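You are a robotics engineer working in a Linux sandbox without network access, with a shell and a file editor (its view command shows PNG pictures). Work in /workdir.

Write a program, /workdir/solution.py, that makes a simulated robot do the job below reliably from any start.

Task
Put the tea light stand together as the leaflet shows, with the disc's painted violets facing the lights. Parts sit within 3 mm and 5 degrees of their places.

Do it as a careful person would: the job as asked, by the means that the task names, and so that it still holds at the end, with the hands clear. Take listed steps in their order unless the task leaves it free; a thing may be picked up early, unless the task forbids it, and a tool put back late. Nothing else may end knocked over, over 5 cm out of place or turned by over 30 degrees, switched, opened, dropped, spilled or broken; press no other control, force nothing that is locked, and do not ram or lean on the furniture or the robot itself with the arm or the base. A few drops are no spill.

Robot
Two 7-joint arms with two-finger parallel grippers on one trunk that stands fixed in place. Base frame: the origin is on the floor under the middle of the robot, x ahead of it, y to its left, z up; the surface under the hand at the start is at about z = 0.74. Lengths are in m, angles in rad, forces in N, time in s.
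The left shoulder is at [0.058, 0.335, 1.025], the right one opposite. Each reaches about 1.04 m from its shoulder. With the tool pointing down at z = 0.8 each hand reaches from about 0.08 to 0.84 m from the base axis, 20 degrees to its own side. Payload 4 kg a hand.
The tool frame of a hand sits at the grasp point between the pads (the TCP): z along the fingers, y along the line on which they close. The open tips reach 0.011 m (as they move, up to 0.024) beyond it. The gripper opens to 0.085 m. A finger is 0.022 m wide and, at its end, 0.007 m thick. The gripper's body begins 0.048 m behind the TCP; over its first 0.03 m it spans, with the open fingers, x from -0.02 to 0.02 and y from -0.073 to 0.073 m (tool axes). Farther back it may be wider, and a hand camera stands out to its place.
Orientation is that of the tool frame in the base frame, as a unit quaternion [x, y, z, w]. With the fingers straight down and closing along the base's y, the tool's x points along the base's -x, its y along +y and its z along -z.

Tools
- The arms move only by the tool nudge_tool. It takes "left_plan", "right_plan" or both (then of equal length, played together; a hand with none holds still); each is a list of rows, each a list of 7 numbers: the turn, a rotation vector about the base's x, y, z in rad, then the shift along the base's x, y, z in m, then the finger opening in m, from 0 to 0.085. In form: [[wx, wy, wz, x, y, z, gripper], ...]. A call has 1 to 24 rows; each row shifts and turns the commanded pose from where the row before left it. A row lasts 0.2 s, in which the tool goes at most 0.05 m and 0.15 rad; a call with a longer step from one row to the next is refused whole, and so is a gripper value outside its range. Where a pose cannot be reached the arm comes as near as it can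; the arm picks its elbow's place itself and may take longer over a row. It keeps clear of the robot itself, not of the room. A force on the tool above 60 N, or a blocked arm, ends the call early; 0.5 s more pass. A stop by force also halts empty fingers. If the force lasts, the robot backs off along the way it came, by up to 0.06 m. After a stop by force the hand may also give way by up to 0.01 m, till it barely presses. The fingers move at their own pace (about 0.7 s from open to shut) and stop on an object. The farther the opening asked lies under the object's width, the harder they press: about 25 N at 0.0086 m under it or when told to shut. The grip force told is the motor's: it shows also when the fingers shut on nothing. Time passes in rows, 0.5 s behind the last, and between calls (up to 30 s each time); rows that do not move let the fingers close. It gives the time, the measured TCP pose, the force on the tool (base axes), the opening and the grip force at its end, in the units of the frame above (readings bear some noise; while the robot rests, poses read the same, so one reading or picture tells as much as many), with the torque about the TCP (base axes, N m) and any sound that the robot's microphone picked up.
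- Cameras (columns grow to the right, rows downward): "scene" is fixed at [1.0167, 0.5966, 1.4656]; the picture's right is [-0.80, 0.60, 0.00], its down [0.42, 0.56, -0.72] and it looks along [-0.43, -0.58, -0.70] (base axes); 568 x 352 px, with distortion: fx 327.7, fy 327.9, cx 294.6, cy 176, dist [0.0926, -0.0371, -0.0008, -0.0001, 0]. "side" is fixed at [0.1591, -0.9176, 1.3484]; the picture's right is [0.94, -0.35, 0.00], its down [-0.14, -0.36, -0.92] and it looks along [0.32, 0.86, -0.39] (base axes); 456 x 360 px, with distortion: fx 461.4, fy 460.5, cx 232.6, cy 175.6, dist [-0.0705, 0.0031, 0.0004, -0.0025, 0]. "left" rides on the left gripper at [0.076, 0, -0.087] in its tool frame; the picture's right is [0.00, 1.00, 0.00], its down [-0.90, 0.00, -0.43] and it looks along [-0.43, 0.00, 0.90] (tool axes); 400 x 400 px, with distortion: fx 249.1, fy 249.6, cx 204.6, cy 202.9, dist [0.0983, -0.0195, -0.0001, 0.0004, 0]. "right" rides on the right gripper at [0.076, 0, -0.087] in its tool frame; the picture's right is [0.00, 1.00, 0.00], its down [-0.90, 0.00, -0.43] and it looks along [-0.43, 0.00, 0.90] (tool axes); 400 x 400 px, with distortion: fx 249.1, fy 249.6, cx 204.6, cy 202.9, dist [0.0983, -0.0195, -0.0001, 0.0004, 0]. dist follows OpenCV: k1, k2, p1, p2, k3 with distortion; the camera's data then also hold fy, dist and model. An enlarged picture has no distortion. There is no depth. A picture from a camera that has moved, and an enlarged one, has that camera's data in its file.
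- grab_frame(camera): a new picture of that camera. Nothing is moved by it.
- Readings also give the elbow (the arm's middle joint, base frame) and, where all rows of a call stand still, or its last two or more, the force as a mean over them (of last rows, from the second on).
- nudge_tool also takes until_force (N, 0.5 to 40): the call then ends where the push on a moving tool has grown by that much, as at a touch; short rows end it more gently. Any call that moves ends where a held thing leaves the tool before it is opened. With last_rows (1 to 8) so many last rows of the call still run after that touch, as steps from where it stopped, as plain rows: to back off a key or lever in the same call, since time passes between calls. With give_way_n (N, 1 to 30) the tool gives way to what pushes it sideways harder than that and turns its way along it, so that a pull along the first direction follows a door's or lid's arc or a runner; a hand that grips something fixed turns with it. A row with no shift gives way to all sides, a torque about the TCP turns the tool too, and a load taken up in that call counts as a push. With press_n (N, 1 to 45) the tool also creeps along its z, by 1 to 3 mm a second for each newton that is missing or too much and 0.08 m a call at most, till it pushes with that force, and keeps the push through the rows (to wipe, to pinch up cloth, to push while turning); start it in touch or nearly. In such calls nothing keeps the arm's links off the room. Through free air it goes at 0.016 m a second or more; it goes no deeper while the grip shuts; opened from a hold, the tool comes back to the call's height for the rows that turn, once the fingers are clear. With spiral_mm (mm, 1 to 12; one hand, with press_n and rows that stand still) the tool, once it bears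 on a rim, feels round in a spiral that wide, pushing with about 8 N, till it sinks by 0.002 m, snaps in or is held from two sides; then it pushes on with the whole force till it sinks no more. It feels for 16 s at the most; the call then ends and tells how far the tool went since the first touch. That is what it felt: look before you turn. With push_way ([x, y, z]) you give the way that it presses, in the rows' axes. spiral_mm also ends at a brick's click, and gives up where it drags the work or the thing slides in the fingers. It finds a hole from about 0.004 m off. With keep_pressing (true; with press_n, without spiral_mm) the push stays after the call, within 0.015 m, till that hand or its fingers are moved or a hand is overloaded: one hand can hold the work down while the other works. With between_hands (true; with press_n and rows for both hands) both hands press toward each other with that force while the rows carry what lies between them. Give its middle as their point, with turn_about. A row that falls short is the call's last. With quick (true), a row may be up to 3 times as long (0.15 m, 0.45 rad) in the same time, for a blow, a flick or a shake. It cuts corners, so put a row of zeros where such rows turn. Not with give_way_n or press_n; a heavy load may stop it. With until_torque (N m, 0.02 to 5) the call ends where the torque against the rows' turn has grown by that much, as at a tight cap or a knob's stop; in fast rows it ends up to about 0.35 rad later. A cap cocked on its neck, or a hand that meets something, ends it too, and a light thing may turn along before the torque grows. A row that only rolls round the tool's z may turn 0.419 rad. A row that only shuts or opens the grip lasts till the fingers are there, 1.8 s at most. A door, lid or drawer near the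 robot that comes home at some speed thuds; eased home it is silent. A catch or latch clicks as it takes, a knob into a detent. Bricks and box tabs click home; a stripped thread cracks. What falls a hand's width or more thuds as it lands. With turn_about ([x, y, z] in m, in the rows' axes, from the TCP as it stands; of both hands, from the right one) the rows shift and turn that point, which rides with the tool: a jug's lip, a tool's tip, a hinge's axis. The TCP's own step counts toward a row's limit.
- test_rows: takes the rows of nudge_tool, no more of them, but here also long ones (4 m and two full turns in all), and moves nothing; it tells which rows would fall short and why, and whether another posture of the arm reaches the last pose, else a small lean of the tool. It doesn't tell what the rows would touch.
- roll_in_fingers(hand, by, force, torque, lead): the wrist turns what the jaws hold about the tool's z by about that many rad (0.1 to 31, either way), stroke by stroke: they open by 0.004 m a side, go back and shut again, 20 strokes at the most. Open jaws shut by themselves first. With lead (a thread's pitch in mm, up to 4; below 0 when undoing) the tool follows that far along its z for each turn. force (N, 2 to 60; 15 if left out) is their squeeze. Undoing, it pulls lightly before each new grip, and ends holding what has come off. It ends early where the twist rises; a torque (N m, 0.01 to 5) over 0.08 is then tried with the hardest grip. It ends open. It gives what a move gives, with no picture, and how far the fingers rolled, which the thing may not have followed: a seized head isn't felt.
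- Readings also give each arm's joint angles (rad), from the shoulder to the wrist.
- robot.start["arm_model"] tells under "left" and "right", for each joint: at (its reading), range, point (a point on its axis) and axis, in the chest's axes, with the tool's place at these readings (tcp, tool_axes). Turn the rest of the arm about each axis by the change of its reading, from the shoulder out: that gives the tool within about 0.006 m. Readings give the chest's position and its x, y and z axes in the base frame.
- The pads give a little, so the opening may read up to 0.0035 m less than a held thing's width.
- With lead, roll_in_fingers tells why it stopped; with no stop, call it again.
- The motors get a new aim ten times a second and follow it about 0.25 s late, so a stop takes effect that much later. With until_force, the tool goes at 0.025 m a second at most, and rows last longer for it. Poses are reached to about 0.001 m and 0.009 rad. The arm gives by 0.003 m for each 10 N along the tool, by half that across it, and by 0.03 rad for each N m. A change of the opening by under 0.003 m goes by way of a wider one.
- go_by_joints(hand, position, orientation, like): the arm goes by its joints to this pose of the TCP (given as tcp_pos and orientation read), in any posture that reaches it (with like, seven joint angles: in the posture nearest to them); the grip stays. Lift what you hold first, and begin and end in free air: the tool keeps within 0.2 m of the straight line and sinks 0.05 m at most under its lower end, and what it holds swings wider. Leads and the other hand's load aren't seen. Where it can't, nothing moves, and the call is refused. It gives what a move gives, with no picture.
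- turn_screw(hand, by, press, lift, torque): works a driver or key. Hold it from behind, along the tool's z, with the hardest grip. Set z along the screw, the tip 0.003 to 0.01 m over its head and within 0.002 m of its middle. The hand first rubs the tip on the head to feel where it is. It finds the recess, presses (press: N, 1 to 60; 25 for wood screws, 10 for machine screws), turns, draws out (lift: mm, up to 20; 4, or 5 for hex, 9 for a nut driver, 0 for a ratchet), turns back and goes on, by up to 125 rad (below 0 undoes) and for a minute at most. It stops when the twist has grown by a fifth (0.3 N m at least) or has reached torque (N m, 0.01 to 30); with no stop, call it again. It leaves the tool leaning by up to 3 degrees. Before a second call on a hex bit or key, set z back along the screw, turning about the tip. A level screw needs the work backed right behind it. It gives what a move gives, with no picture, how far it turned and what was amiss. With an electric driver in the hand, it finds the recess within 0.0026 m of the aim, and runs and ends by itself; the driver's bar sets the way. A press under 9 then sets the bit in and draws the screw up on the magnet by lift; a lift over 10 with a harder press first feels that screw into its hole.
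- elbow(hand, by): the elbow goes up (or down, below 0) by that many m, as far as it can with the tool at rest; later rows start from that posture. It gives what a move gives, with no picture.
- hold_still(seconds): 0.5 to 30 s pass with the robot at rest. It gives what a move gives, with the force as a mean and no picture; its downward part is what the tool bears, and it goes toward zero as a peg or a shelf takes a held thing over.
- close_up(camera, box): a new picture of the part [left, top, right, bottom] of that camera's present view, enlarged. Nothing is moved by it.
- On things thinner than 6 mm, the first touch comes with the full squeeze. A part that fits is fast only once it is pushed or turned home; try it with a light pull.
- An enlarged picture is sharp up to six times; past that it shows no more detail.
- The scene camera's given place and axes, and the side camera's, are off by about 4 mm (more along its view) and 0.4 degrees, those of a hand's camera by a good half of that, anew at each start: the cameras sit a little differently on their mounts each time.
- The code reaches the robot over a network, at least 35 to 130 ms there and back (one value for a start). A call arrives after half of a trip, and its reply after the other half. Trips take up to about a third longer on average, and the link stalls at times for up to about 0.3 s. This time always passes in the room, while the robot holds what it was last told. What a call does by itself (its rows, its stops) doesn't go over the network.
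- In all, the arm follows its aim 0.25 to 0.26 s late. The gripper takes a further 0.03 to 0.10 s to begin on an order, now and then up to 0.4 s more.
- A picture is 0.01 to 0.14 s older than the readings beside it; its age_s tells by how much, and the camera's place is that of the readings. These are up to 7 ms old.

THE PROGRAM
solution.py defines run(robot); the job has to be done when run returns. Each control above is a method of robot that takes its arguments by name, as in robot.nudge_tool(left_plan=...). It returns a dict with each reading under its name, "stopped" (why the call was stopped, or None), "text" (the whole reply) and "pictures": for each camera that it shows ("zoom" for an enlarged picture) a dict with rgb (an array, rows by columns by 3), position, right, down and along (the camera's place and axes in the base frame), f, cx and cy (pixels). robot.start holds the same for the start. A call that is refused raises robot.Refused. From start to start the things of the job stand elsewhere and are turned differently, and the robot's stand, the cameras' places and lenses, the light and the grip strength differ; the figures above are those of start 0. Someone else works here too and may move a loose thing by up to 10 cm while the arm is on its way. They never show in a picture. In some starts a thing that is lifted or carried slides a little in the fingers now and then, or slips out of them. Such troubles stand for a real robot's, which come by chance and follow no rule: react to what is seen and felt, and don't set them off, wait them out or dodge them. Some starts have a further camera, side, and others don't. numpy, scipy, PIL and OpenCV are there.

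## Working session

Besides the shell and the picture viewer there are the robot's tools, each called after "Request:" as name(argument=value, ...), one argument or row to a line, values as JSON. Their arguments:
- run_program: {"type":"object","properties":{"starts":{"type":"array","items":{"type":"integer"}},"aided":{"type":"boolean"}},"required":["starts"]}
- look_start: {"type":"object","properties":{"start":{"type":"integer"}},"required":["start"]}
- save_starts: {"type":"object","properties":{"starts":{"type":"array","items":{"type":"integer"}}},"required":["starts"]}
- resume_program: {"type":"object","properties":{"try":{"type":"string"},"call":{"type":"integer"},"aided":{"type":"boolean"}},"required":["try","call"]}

Start 0 reads:
clock: 0.0
left_tcp_pos: [0.4949, 0.2248, 1.0012]
left_orientation: [0.0, 1.0, 0.0, 0.0]
left_wrist_force: [0.1, 1.5, 0.0]
left_ft_torque: [-0.01, 0.05, -0.03]
left_width: 0.0852
left_gripper_force: 0.1
left_joint angles: [-0.326, 0.513, -0.883, 1.527, 0.405, 1.295, 2.538]
left_elbow: [0.2506, 0.402, 1.3978]
right_tcp_pos: [0.4347, -0.1491, 1.0866]
right_orientation: [0.0, 1.0, 0.0, 0.0]
right_wrist_force: [-0.6, 0.2, 0.0]
right_ft_torque: [0.0, -0.01, -0.01]
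right_width: 0.0852
right_gripper_force: 0.2
right_joint angles: [-0.052, 0.323, -0.707, 1.421, 0.209, 1.473, 2.494]
right_elbow: [0.187, -0.3467, 1.4259]
chest position: [-0.0001, -0.0001, 1.0251]
chest axes: [[1.0, 0.0, 0.0], [0.0, 1.0, 0.0], [0.0, 0.0, 1.0]]
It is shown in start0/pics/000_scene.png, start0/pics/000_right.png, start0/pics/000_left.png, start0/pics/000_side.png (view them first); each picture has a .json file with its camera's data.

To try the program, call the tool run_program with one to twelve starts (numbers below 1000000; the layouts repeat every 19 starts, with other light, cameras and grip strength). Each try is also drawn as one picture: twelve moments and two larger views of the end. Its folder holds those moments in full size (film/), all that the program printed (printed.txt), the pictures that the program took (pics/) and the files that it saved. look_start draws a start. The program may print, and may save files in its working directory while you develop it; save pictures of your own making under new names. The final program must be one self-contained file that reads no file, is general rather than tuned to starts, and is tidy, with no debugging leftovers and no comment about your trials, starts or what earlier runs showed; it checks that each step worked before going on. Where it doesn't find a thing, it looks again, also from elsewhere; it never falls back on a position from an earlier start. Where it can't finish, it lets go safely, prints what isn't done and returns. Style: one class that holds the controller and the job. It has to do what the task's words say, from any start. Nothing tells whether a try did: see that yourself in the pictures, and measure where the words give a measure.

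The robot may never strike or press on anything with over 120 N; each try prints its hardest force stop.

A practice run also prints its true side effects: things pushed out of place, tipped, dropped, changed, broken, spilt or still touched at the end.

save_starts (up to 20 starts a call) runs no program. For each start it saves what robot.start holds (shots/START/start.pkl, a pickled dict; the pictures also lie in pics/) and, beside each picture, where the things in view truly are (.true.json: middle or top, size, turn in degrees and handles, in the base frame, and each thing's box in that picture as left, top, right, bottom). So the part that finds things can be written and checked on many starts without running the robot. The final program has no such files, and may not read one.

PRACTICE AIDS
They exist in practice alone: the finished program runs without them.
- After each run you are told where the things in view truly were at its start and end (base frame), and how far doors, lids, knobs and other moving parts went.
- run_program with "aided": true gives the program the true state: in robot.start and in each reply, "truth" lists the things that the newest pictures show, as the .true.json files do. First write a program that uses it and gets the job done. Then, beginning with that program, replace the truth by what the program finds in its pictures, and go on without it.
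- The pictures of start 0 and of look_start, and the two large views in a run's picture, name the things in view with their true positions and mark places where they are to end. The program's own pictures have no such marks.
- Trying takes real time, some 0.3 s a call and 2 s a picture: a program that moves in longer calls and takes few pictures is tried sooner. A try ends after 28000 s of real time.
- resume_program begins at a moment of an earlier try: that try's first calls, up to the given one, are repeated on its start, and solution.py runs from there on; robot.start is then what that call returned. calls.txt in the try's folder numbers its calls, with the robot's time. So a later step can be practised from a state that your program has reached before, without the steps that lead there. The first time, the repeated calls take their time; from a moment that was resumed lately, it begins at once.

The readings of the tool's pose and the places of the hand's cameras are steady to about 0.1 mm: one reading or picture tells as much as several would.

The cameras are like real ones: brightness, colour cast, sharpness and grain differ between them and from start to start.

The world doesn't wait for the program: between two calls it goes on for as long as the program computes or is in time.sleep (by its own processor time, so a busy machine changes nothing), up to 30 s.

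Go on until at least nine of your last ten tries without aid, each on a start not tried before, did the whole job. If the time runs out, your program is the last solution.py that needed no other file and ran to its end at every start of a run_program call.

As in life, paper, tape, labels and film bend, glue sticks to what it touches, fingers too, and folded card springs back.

```bash
cd /workdir; ls -laR . | head -50; cat start0/pics/*.json
```

```text
.:
total 16
drwxr-xr-x  4 agent agent 4096 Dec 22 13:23 .
drwxr-xr-x 22 root  root  4096 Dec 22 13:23 ..
drwxr-xr-x  2 agent agent 4096 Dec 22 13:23 pics
drwxr-xr-x  3 agent agent 4096 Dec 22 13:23 start0

./pics:
total 8
drwxr-xr-x 2 agent agent 4096 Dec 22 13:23 .
drwxr-xr-x 4 agent agent 4096 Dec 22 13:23 ..

./start0:
total 12
drwxr-xr-x 3 agent agent 4096 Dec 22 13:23 .
drwxr-xr-x 4 agent agent 4096 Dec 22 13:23 ..
drwxr-xr-x 2 agent agent 4096 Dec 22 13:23 pics

./start0/pics:
total 904
drwxr-xr-x 2 agent agent   4096 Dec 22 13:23 .
drwxr-xr-x 3 agent agent   4096 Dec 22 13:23 ..
-rw-r--r-- 1 agent agent    274 Jan  1  1970 000_left.json
-rw-r--r-- 1 agent agent 194878 Jan  1  1970 000_left.png
-rw-r--r-- 1 agent agent    272 Jan  1  1970 000_right.json
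-rw-r--r-- 1 agent agent 186110 Jan  1  1970 000_right.png
-rw-r--r-- 1 agent agent    277 Jan  1  1970 000_scene.json
-rw-r--r-- 1 agent agent 296924 Jan  1  1970 000_scene.png
-rw-r--r-- 1 agent agent    277 Jan  1  1970 000_side.json
-rw-r--r-- 1 agent agent 216270 Jan  1  1970 000_side.png
{"position": [0.4195, 0.2244, 1.0884], "right": [-0.0012, 1.0, 0.0007], "down": [0.9031, 0.0006, 0.4293], "along": [0.4293, 0.0012, -0.9031], "f": 249.1, "cx": 204.6, "cy": 202.9, "fy": 249.6, "dist": [0.0983, -0.0195, -0.0001, 0.0004, 0], "model": "radial", "age_s": 0.033}{"position": [0.3587, -0.1495, 1.174], "right": [-0.0013, 1.0, 0.0009], "down": [0.903, 0.0007, 0.4297], "along": [0.4297, 0.0013, -0.903], "f": 249.1, "cx": 204.6, "cy": 202.9, "fy": 249.6, "dist": [0.0983, -0.0195, -0.0001, 0.0004, 0], "model": "radial", "age_s": 0.043}{"position": [1.0167, 0.5966, 1.4656], "right": [-0.8016, 0.5978, 0.0], "down": [0.416, 0.5578, -0.7182], "along": [-0.4294, -0.5757, -0.6958], "f": 327.7, "cx": 294.6, "cy": 176.0, "fy": 327.9, "dist": [0.0926, -0.0371, -0.0008, -0.0001, 0], "model": "radial", "age_s": 0.034}{"position": [0.1591, -0.9176, 1.3484], "right": [0.9367, -0.3501, 0.0], "down": [-0.1353, -0.362, -0.9223], "along": [0.3229, 0.8639, -0.3865], "f": 461.4, "cx": 232.6, "cy": 175.6, "fy": 460.5, "dist": [-0.0705, 0.0031, 0.0004, -0.0025, 0], "model": "radial", "age_s": 0.042}
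```

View /workdir/start0/pics/000_scene.png

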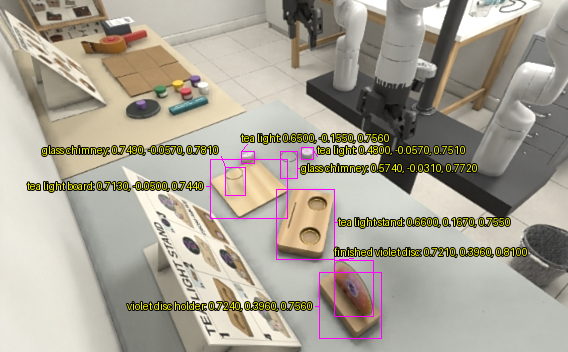

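View /workdir/start0/pics/000_right.png

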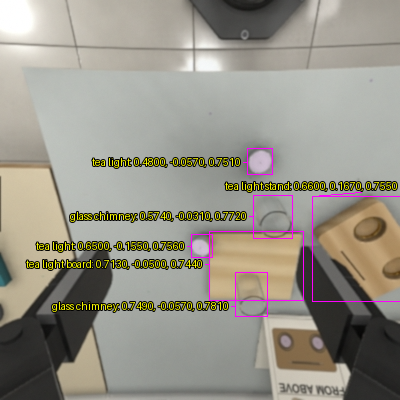

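View /workdir/start0/pics/000_left.png

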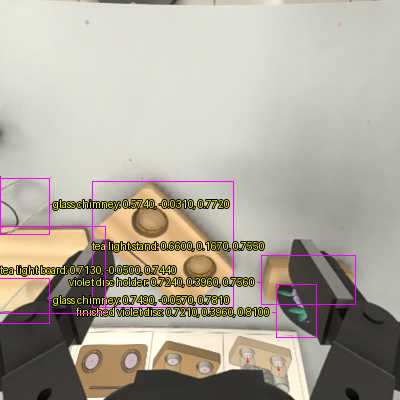

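View /workdir/start0/pics/000_side.png

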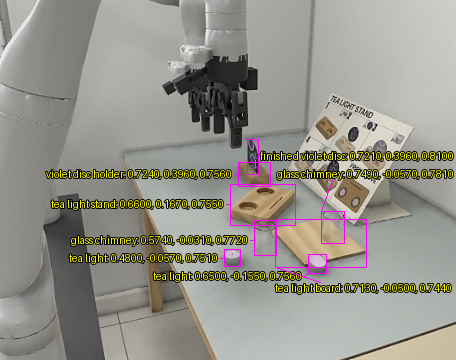

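Request:
save_starts(
  starts=[0,1,2,3,4,5,6,7,8,9,10,11,12,13,14,15,16,17,18],
)

```text
shots/0: start.pkl, pics/000_scene.true.json, pics/000_right.true.json, pics/000_left.true.json, pics/000_side.true.json
shots/1: start.pkl, pics/000_scene.true.json, pics/000_right.true.json, pics/000_left.true.json, pics/000_side.true.json
shots/2: start.pkl, pics/000_scene.true.json, pics/000_right.true.json, pics/000_left.true.json, pics/000_side.true.json
shots/3: start.pkl, pics/000_scene.true.json, pics/000_right.true.json, pics/000_left.true.json, pics/000_side.true.json
shots/4: start.pkl, pics/000_scene.true.json, pics/000_right.true.json, pics/000_left.true.json, pics/000_side.true.json
shots/5: start.pkl, pics/000_scene.true.json, pics/000_right.true.json, pics/000_left.true.json, pics/000_side.true.json
shots/6: start.pkl, pics/000_scene.true.json, pics/000_right.true.json, pics/000_left.true.json, pics/000_side.true.json
shots/7: start.pkl, pics/000_scene.true.json, pics/000_right.true.json, pics/000_left.true.json, pics/000_side.true.json
shots/8: start.pkl, pics/000_scene.true.json, pics/000_right.true.json, pics/000_left.true.json, pics/000_side.true.json
shots/9: start.pkl, pics/000_scene.true.json, pics/000_right.true.json, pics/000_left.true.json, pics/000_side.true.json
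shots/10: start.pkl, pics/000_scene.true.json, pics/000_right.true.json, pics/000_left.true.json, pics/000_side.true.json
shots/11: start.pkl, pics/000_scene.true.json, pics/000_right.true.json, pics/000_left.true.json, pics/000_side.true.json
shots/12: start.pkl, pics/000_scene.true.json, pics/000_right.true.json, pics/000_left.true.json, pics/000_side.true.json
shots/13: start.pkl, pics/000_scene.true.json, pics/000_right.true.json, pics/000_left.true.json, pics/000_side.true.json
shots/14: start.pkl, pics/000_scene.true.json, pics/000_right.true.json, pics/000_left.true.json, pics/000_side.true.json
shots/15: start.pkl, pics/000_scene.true.json, pics/000_right.true.json, pics/000_left.true.json, pics/000_side.true.json
shots/16: start.pkl, pics/000_scene.true.json, pics/000_right.true.json, pics/000_left.true.json, pics/000_side.true.json
shots/17: start.pkl, pics/000_scene.true.json, pics/000_right.true.json, pics/000_left.true.json, pics/000_side.true.json
shots/18: start.pkl, pics/000_scene.true.json, pics/000_right.true.json, pics/000_left.true.json, pics/000_side.true.json
```

```bash
cd /workdir; ls shots/0 shots/0/pics; cat shots/0/pics/000_scene.true.json; echo; python3 -c "
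import pickle
d=pickle.load(open('shots/0/start.pkl','rb'))
for k,v in d.items():
    if k=='pictures':
        for c,p in v.items(): print(c,{a:(b.shape if a=='rgb' else b) for a,b in p.items()})
    else: print(k,v)
"; nproc; free -g; python3 -c "import cv2,scipy,numpy;print(cv2.__version__,scipy.__version__,numpy.__version__)"; pip list 2>/dev/null
```

```text
shots/0:
pics
start.pkl

shots/0/pics:
000_left.json
000_left.png
000_left.true.json
000_right.json
000_right.png
000_right.true.json
000_scene.json
000_scene.png
000_scene.true.json
000_side.json
000_side.png
000_side.true.json
{"time_s": 0.0, "things": [{"name": "tea light stand", "centre": [0.66, 0.167, 0.755], "size": [0.2, 0.12, 0.03], "yaw": -140.0, "tilt": 0, "foot_top_z": [0.74, 0.77], "box": [276, 189, 334, 259]}, {"name": "finished violet disc", "centre": [0.721, 0.396, 0.81], "size": [0.12, 0.12, 0.001], "yaw": -94.0, "tilt": 93, "foot_top_z": [0.75, 0.87], "box": [334, 260, 373, 316]}, {"name": "tea light", "centre": [0.48, -0.057, 0.751], "size": [0.038, 0.038, 0.022], "yaw": 51.0, "tilt": 0, "foot_top_z": [0.74, 0.762], "box": [301, 147, 313, 159]}, {"name": "glass chimney", "centre": [0.749, -0.057, 0.781], "size": [0.052, 0.052, 0.065], "yaw": -106.0, "tilt": 0, "foot_top_z": [0.749, 0.814], "box": [225, 167, 245, 195]}, {"name": "tea light", "centre": [0.65, -0.155, 0.756], "size": [0.038, 0.038, 0.022], "yaw": 93.0, "tilt": 17, "foot_top_z": [0.739, 0.772], "box": [241, 151, 254, 163]}, {"name": "glass chimney", "centre": [0.574, -0.031, 0.772], "size": [0.052, 0.052, 0.065], "yaw": -33.0, "tilt": 0, "foot_top_z": [0.74, 0.805], "box": [280, 151, 297, 178]}, {"name": "violet disc holder", "centre": [0.724, 0.396, 0.756], "size": [0.13, 0.07, 0.032], "yaw": -94.0, "tilt": 0, "foot_top_z": [0.74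, 0.772], "box": [319, 272, 381, 338]}, {"name": "tea light board", "centre": [0.713, -0.05, 0.744], "size": [0.18, 0.17, 0.009], "yaw": -90.0, "tilt": 0, "foot_top_z": [0.74, 0.749], "box": [210, 159, 287, 218]}]}
stopped None
text clock: 0.0
left_tcp_pos: [0.4949, 0.2248, 1.0012]
left_orientation: [0.0, 1.0, 0.0, 0.0]
left_wrist_force: [0.1, 1.5, 0.0]
left_ft_torque: [-0.01, 0.05, -0.03]
left_width: 0.0852
left_gripper_force: 0.1
left_joint angles: [-0.326, 0.513, -0.883, 1.527, 0.405, 1.295, 2.538]
left_elbow: [0.2506, 0.402, 1.3978]
right_tcp_pos: [0.4347, -0.1491, 1.0866]
right_orientation: [0.0, 1.0, 0.0, 0.0]
right_wrist_force: [-0.6, 0.2, 0.0]
right_ft_torque: [0.0, -0.01, -0.01]
right_width: 0.0852
right_gripper_force: 0.2
right_joint angles: [-0.052, 0.323, -0.707, 1.421, 0.209, 1.473, 2.494]
right_elbow: [0.187, -0.3467, 1.4259]
chest position: [-0.0001, -0.0001, 1.0251]
chest axes: [[1.0, 0.0, 0.0], [0.0, 1.0, 0.0], [0.0, 0.0, 1.0]]
clock 0.0
left_tcp_pos [0.4949, 0.2248, 1.0012]
left_orientation [0.0, 1.0, 0.0, 0.0]
left_wrist_force [0.1, 1.5, 0.0]
left_ft_torque [-0.01, 0.05, -0.03]
left_width 0.0852
left_gripper_force 0.1
left_joint angles [-0.326, 0.513, -0.883, 1.527, 0.405, 1.295, 2.538]
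left_elbow [0.2506, 0.402, 1.3978]
right_tcp_pos [0.4347, -0.1491, 1.0866]
right_orientation [0.0, 1.0, 0.0, 0.0]
right_wrist_force [-0.6, 0.2, 0.0]
right_ft_torque [0.0, -0.01, -0.01]
right_width 0.0852
right_gripper_force 0.2
right_joint angles [-0.052, 0.323, -0.707, 1.421, 0.209, 1.473, 2.494]
right_elbow [0.187, -0.3467, 1.4259]
chest position [-0.0001, -0.0001, 1.0251]
chest axes [[1.0, 0.0, 0.0], [0.0, 1.0, 0.0], [0.0, 0.0, 1.0]]
scene {'position': array([1.0167, 0.5966, 1.4656]), 'right': array([-0.8016,  0.5978,  0.    ]), 'down': array([ 0.416 ,  0.5578, -0.7182]), 'along': array([-0.4294, -0.5757, -0.6958]), 'f': 327.7, 'cx': 294.6, 'cy': 176.0, 'fy': 327.9, 'dist': array([ 0.0926, -0.0371, -0.0008, -0.0001,  0.    ]), 'model': 'radial', 'age_s': 0.034, 'rgb': (352, 568, 3)}
right {'position': array([ 0.3587, -0.1495,  1.174 ]), 'right': array([-1.3e-03,  1.0e+00,  9.0e-04]), 'down': array([9.030e-01, 7.000e-04, 4.297e-01]), 'along': array([ 0.4297,  0.0013, -0.903 ]), 'f': 249.1, 'cx': 204.6, 'cy': 202.9, 'fy': 249.6, 'dist': array([ 0.0983, -0.0195, -0.0001,  0.0004,  0.    ]), 'model': 'radial', 'age_s': 0.043, 'rgb': (400, 400, 3)}
left {'position': array([0.4195, 0.2244, 1.0884]), 'right': array([-1.2e-03,  1.0e+00,  7.0e-04]), 'down': array([9.031e-01, 6.000e-04, 4.293e-01]), 'along': array([ 0.4293,  0.0012, -0.9031]), 'f': 249.1, 'cx': 204.6, 'cy': 202.9, 'fy': 249.6, 'dist': array([ 0.0983, -0.0195, -0.0001,  0.0004,  0.    ]), 'model': 'radial', 'age_s': 0.033, 'rgb': (400, 400, 3)}
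side {'position': array([ 0.1591, -0.9176,  1.3484]), 'right': array([ 0.9367, -0.3501,  0.    ]), 'down': array([-0.1353, -0.362 , -0.9223]), 'along': array([ 0.3229,  0.8639, -0.3865]), 'f': 461.4, 'cx': 232.6, 'cy': 175.6, 'fy': 460.5, 'dist': array([-0.0705,  0.0031,  0.0004, -0.0025,  0.    ]), 'model': 'radial', 'age_s': 0.042, 'rgb': (360, 456, 3)}
arm_model {'left': {'at': [-0.32673, 0.51243, -0.88296, 1.52681, 0.40492, 1.29469, 2.53684], 'range': [[-3.05433, 3.05433], [-2.19911, 2.19911], [-3.05433, 3.05433], [0.03491, 2.53073], [-3.05433, 3.05433], [-2.04204, 2.04204], [-3.05433, 3.05433]], 'point': [[0.06, 0.33, -0.1284], [0.0583, 0.3351, 0.0], [0.1539, 0.3742, 0.1834], [0.2488, 0.4021, 0.3691], [0.4111, 0.2829, 0.3147], [0.4948, 0.2249, 0.2859], [0.4947, 0.2247, 0.1184]], 'axis': [[0.0, 0.0, -1.0], [-0.3209, 0.9471, 0.0], [0.4643, 0.1573, 0.8716], [0.4341, 0.8173, -0.3788], [0.7916, -0.5468, -0.2726], [0.5684, 0.8228, 0.0002], [0.0001, 0.0002, -1.0]], 'slides': [False, False, False, False, False, False, False], 'tcp': [0.4948, 0.2248, -0.0236], 'tool_axes': [[-1.0, -0.0002, -0.0001], [-0.0002, 1.0, 0.0002], [0.0001, 0.0002, -1.0]]}, 'right': {'at': [-0.05236, 0.32341, -0.70651, 1.42, 0.20892, 1.47376, 2.49338], 'range': [[-3.05433, 3.05433], [-2.19911, 2.19911], [-3.05433, 3.05433], [0.03491, 2.53073], [-3.05433, 3.05433], [-2.04204, 2.04204], [-3.05433, 3.05433]], 'point': [[0.06, -0.33, -0.1284], [0.0597, -0.3354, 0.0], [0.1262, -0.3452, 0.1995], [0.1893, -0.3437, 0.4003], [0.3509, -0.2133, 0.3815], [0.4349, -0.1495, 0.3712], [0.4348, -0.1493, 0.2038]], 'axis': [[0.0, 0.0, 1.0], [0.0523, 0.9986, 0.0], [-0.3174, 0.0166, -0.9481], [-0.575, 0.7917, 0.2064], [-0.7932, -0.6012, 0.0965], [-0.6041, 0.7969, 0.0], [-0.0003, -0.0002, 1.0]], 'slides': [False, False, False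, False, False, False, False], 'tcp': [0.4348, -0.1493, 0.0617], 'tool_axes': [[-1.0, -0.0004, -0.0003], [-0.0004, 1.0, 0.0002], [0.0003, 0.0002, -1.0]]}}
2
               total        used        free      shared  buff/cache   available
Mem:               3           0           3           0           0           3
Swap:              0           0           0
4.12.0 1.16.1 2.3.5
```

```bash
cd /workdir; mkdir -p dev; cat > dev/mont.py <<'E'
import pickle,cv2,numpy as np,sys
ims=[]
for s in range(19):
    d=pickle.load(open(f'shots/{s}/start.pkl','rb'))
    im=d['pictures']['scene']['rgb'][:,:,::-1].copy()
    print(s,im.shape,d['pictures']['scene']['position'],d['left_tcp_pos'],d['right_tcp_pos'],list(d['pictures']),d['pictures']['left']['rgb'].shape,d['pictures']['left']['f'])
    im=cv2.resize(im,(568,352))
    cv2.putText(im,str(s),(5,25),0,0.8,(0,0,255),2)
    ims.append(im)
ims+= [ims[0]*0]*5
for k in range(2):
    cv2.imwrite(f'dev/m{k}.png',np.vstack([np.hstack(ims[k*12+r*3:k*12+r*3+3]) for r in range(4)]))
E
python3 dev/mont.py
```

```text
0 (352, 568, 3) [1.0167 0.5966 1.4656] [0.4949, 0.2248, 1.0012] [0.4347, -0.1491, 1.0866] ['scene', 'right', 'left', 'side'] (400, 400, 3) 249.1
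1 (352, 568, 3) [ 0.7249 -0.479   1.5816] [0.4134, 0.2019, 1.0748] [0.4405, -0.1324, 1.0741] ['scene', 'right', 'left', 'side'] (400, 400, 3) 249.1
2 (352, 568, 3) [ 0.119  -0.2743  1.639 ] [0.4743, 0.2649, 1.0208] [0.5249, -0.1393, 0.9956] ['scene', 'right', 'left', 'side'] (400, 400, 3) 249.1
3 (352, 568, 3) [ 0.081  -0.3663  1.6083] [0.425, 0.1757, 1.0831] [0.4761, -0.2622, 1.0761] ['scene', 'right', 'left', 'side'] (400, 400, 3) 249.1
4 (352, 568, 3) [ 0.8279 -0.4773  1.4442] [0.5124, 0.1813, 1.0084] [0.4323, -0.1573, 1.0927] ['scene', 'right', 'left', 'side'] (400, 400, 3) 249.1
5 (352, 568, 3) [ 0.1412 -0.8432  2.2128] [0.5085, 0.1914, 0.9919] [0.4755, -0.2635, 1.0032] ['scene', 'right', 'left', 'side'] (400, 400, 3) 249.1
6 (352, 568, 3) [ 0.8987 -0.5193  1.5987] [0.4405, 0.1318, 1.0478] [0.4811, -0.2533, 1.0025] ['scene', 'right', 'left', 'side'] (400, 400, 3) 249.1
7 (352, 568, 3) [ 0.0377 -0.3536  1.5701] [0.4384, 0.1388, 1.0476] [0.4856, -0.2445, 0.9988] ['scene', 'right', 'left', 'side'] (400, 400, 3) 249.1
8 (352, 568, 3) [ 0.1416 -0.6181  1.4753] [0.4357, 0.1468, 1.0672] [0.5099, -0.3408, 1.0114] ['scene', 'right', 'left', 'side'] (400, 400, 3) 249.1
9 (352, 568, 3) [ 0.8232 -0.625   1.8425] [0.4375, 0.1415, 1.0889] [0.4515, -0.3029, 1.0301] ['scene', 'right', 'left', 'side'] (400, 400, 3) 249.1
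10 (352, 568, 3) [ 0.4875 -0.5435  1.3982] [0.4832, 0.2485, 1.066] [0.5274, -0.13, 1.0027] ['scene', 'right', 'left', 'side'] (400, 400, 3) 249.1
11 (352, 568, 3) [ 0.747  -0.5674  1.382 ] [0.4372, 0.1428, 1.0703] [0.4345, -0.1501, 1.074] ['scene', 'right', 'left', 'side'] (400, 400, 3) 249.1
12 (352, 568, 3) [ 0.7354 -0.6441  1.4396] [0.4259, 0.1733, 1.0822] [0.4635, -0.284, 1.0799] ['scene', 'right', 'left', 'side'] (400, 400, 3) 249.1
13 (352, 568, 3) [ 0.8238 -0.4077  1.6121] [0.49, 0.2349, 1.0687] [0.4528, -0.0799, 1.025] ['scene', 'right', 'left', 'side'] (400, 400, 3) 249.1
14 (352, 568, 3) [ 0.4828 -0.5962  1.3328] [0.5582, 0.3001, 0.9873] [0.4351, -0.1484, 1.0576] ['scene', 'right', 'left', 'side'] (400, 400, 3) 249.1
15 (352, 568, 3) [ 0.9026 -0.5334  1.4605] [0.4257, 0.1736, 1.0813] [0.4881, -0.2393, 1.0094] ['scene', 'right', 'left', 'side'] (400, 400, 3) 249.1
16 (352, 568, 3) [ 0.8926 -0.4815  1.5964] [0.5056, 0.1995, 1.0323] [0.4344, -0.1507, 1.088] ['scene', 'right', 'left', 'side'] (400, 400, 3) 249.1
17 (352, 568, 3) [ 0.071  -0.6772  1.4677] [0.4562, 0.0582, 1.014] [0.4861, -0.3957, 1.0153] ['scene', 'right', 'left', 'side'] (400, 400, 3) 249.1
18 (352, 568, 3) [0.8299 0.5585 1.5906] [0.4329, 0.1552, 1.0614] [0.5184, -0.2624, 1.0237] ['scene', 'right', 'left', 'side'] (400, 400, 3) 249.1
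```

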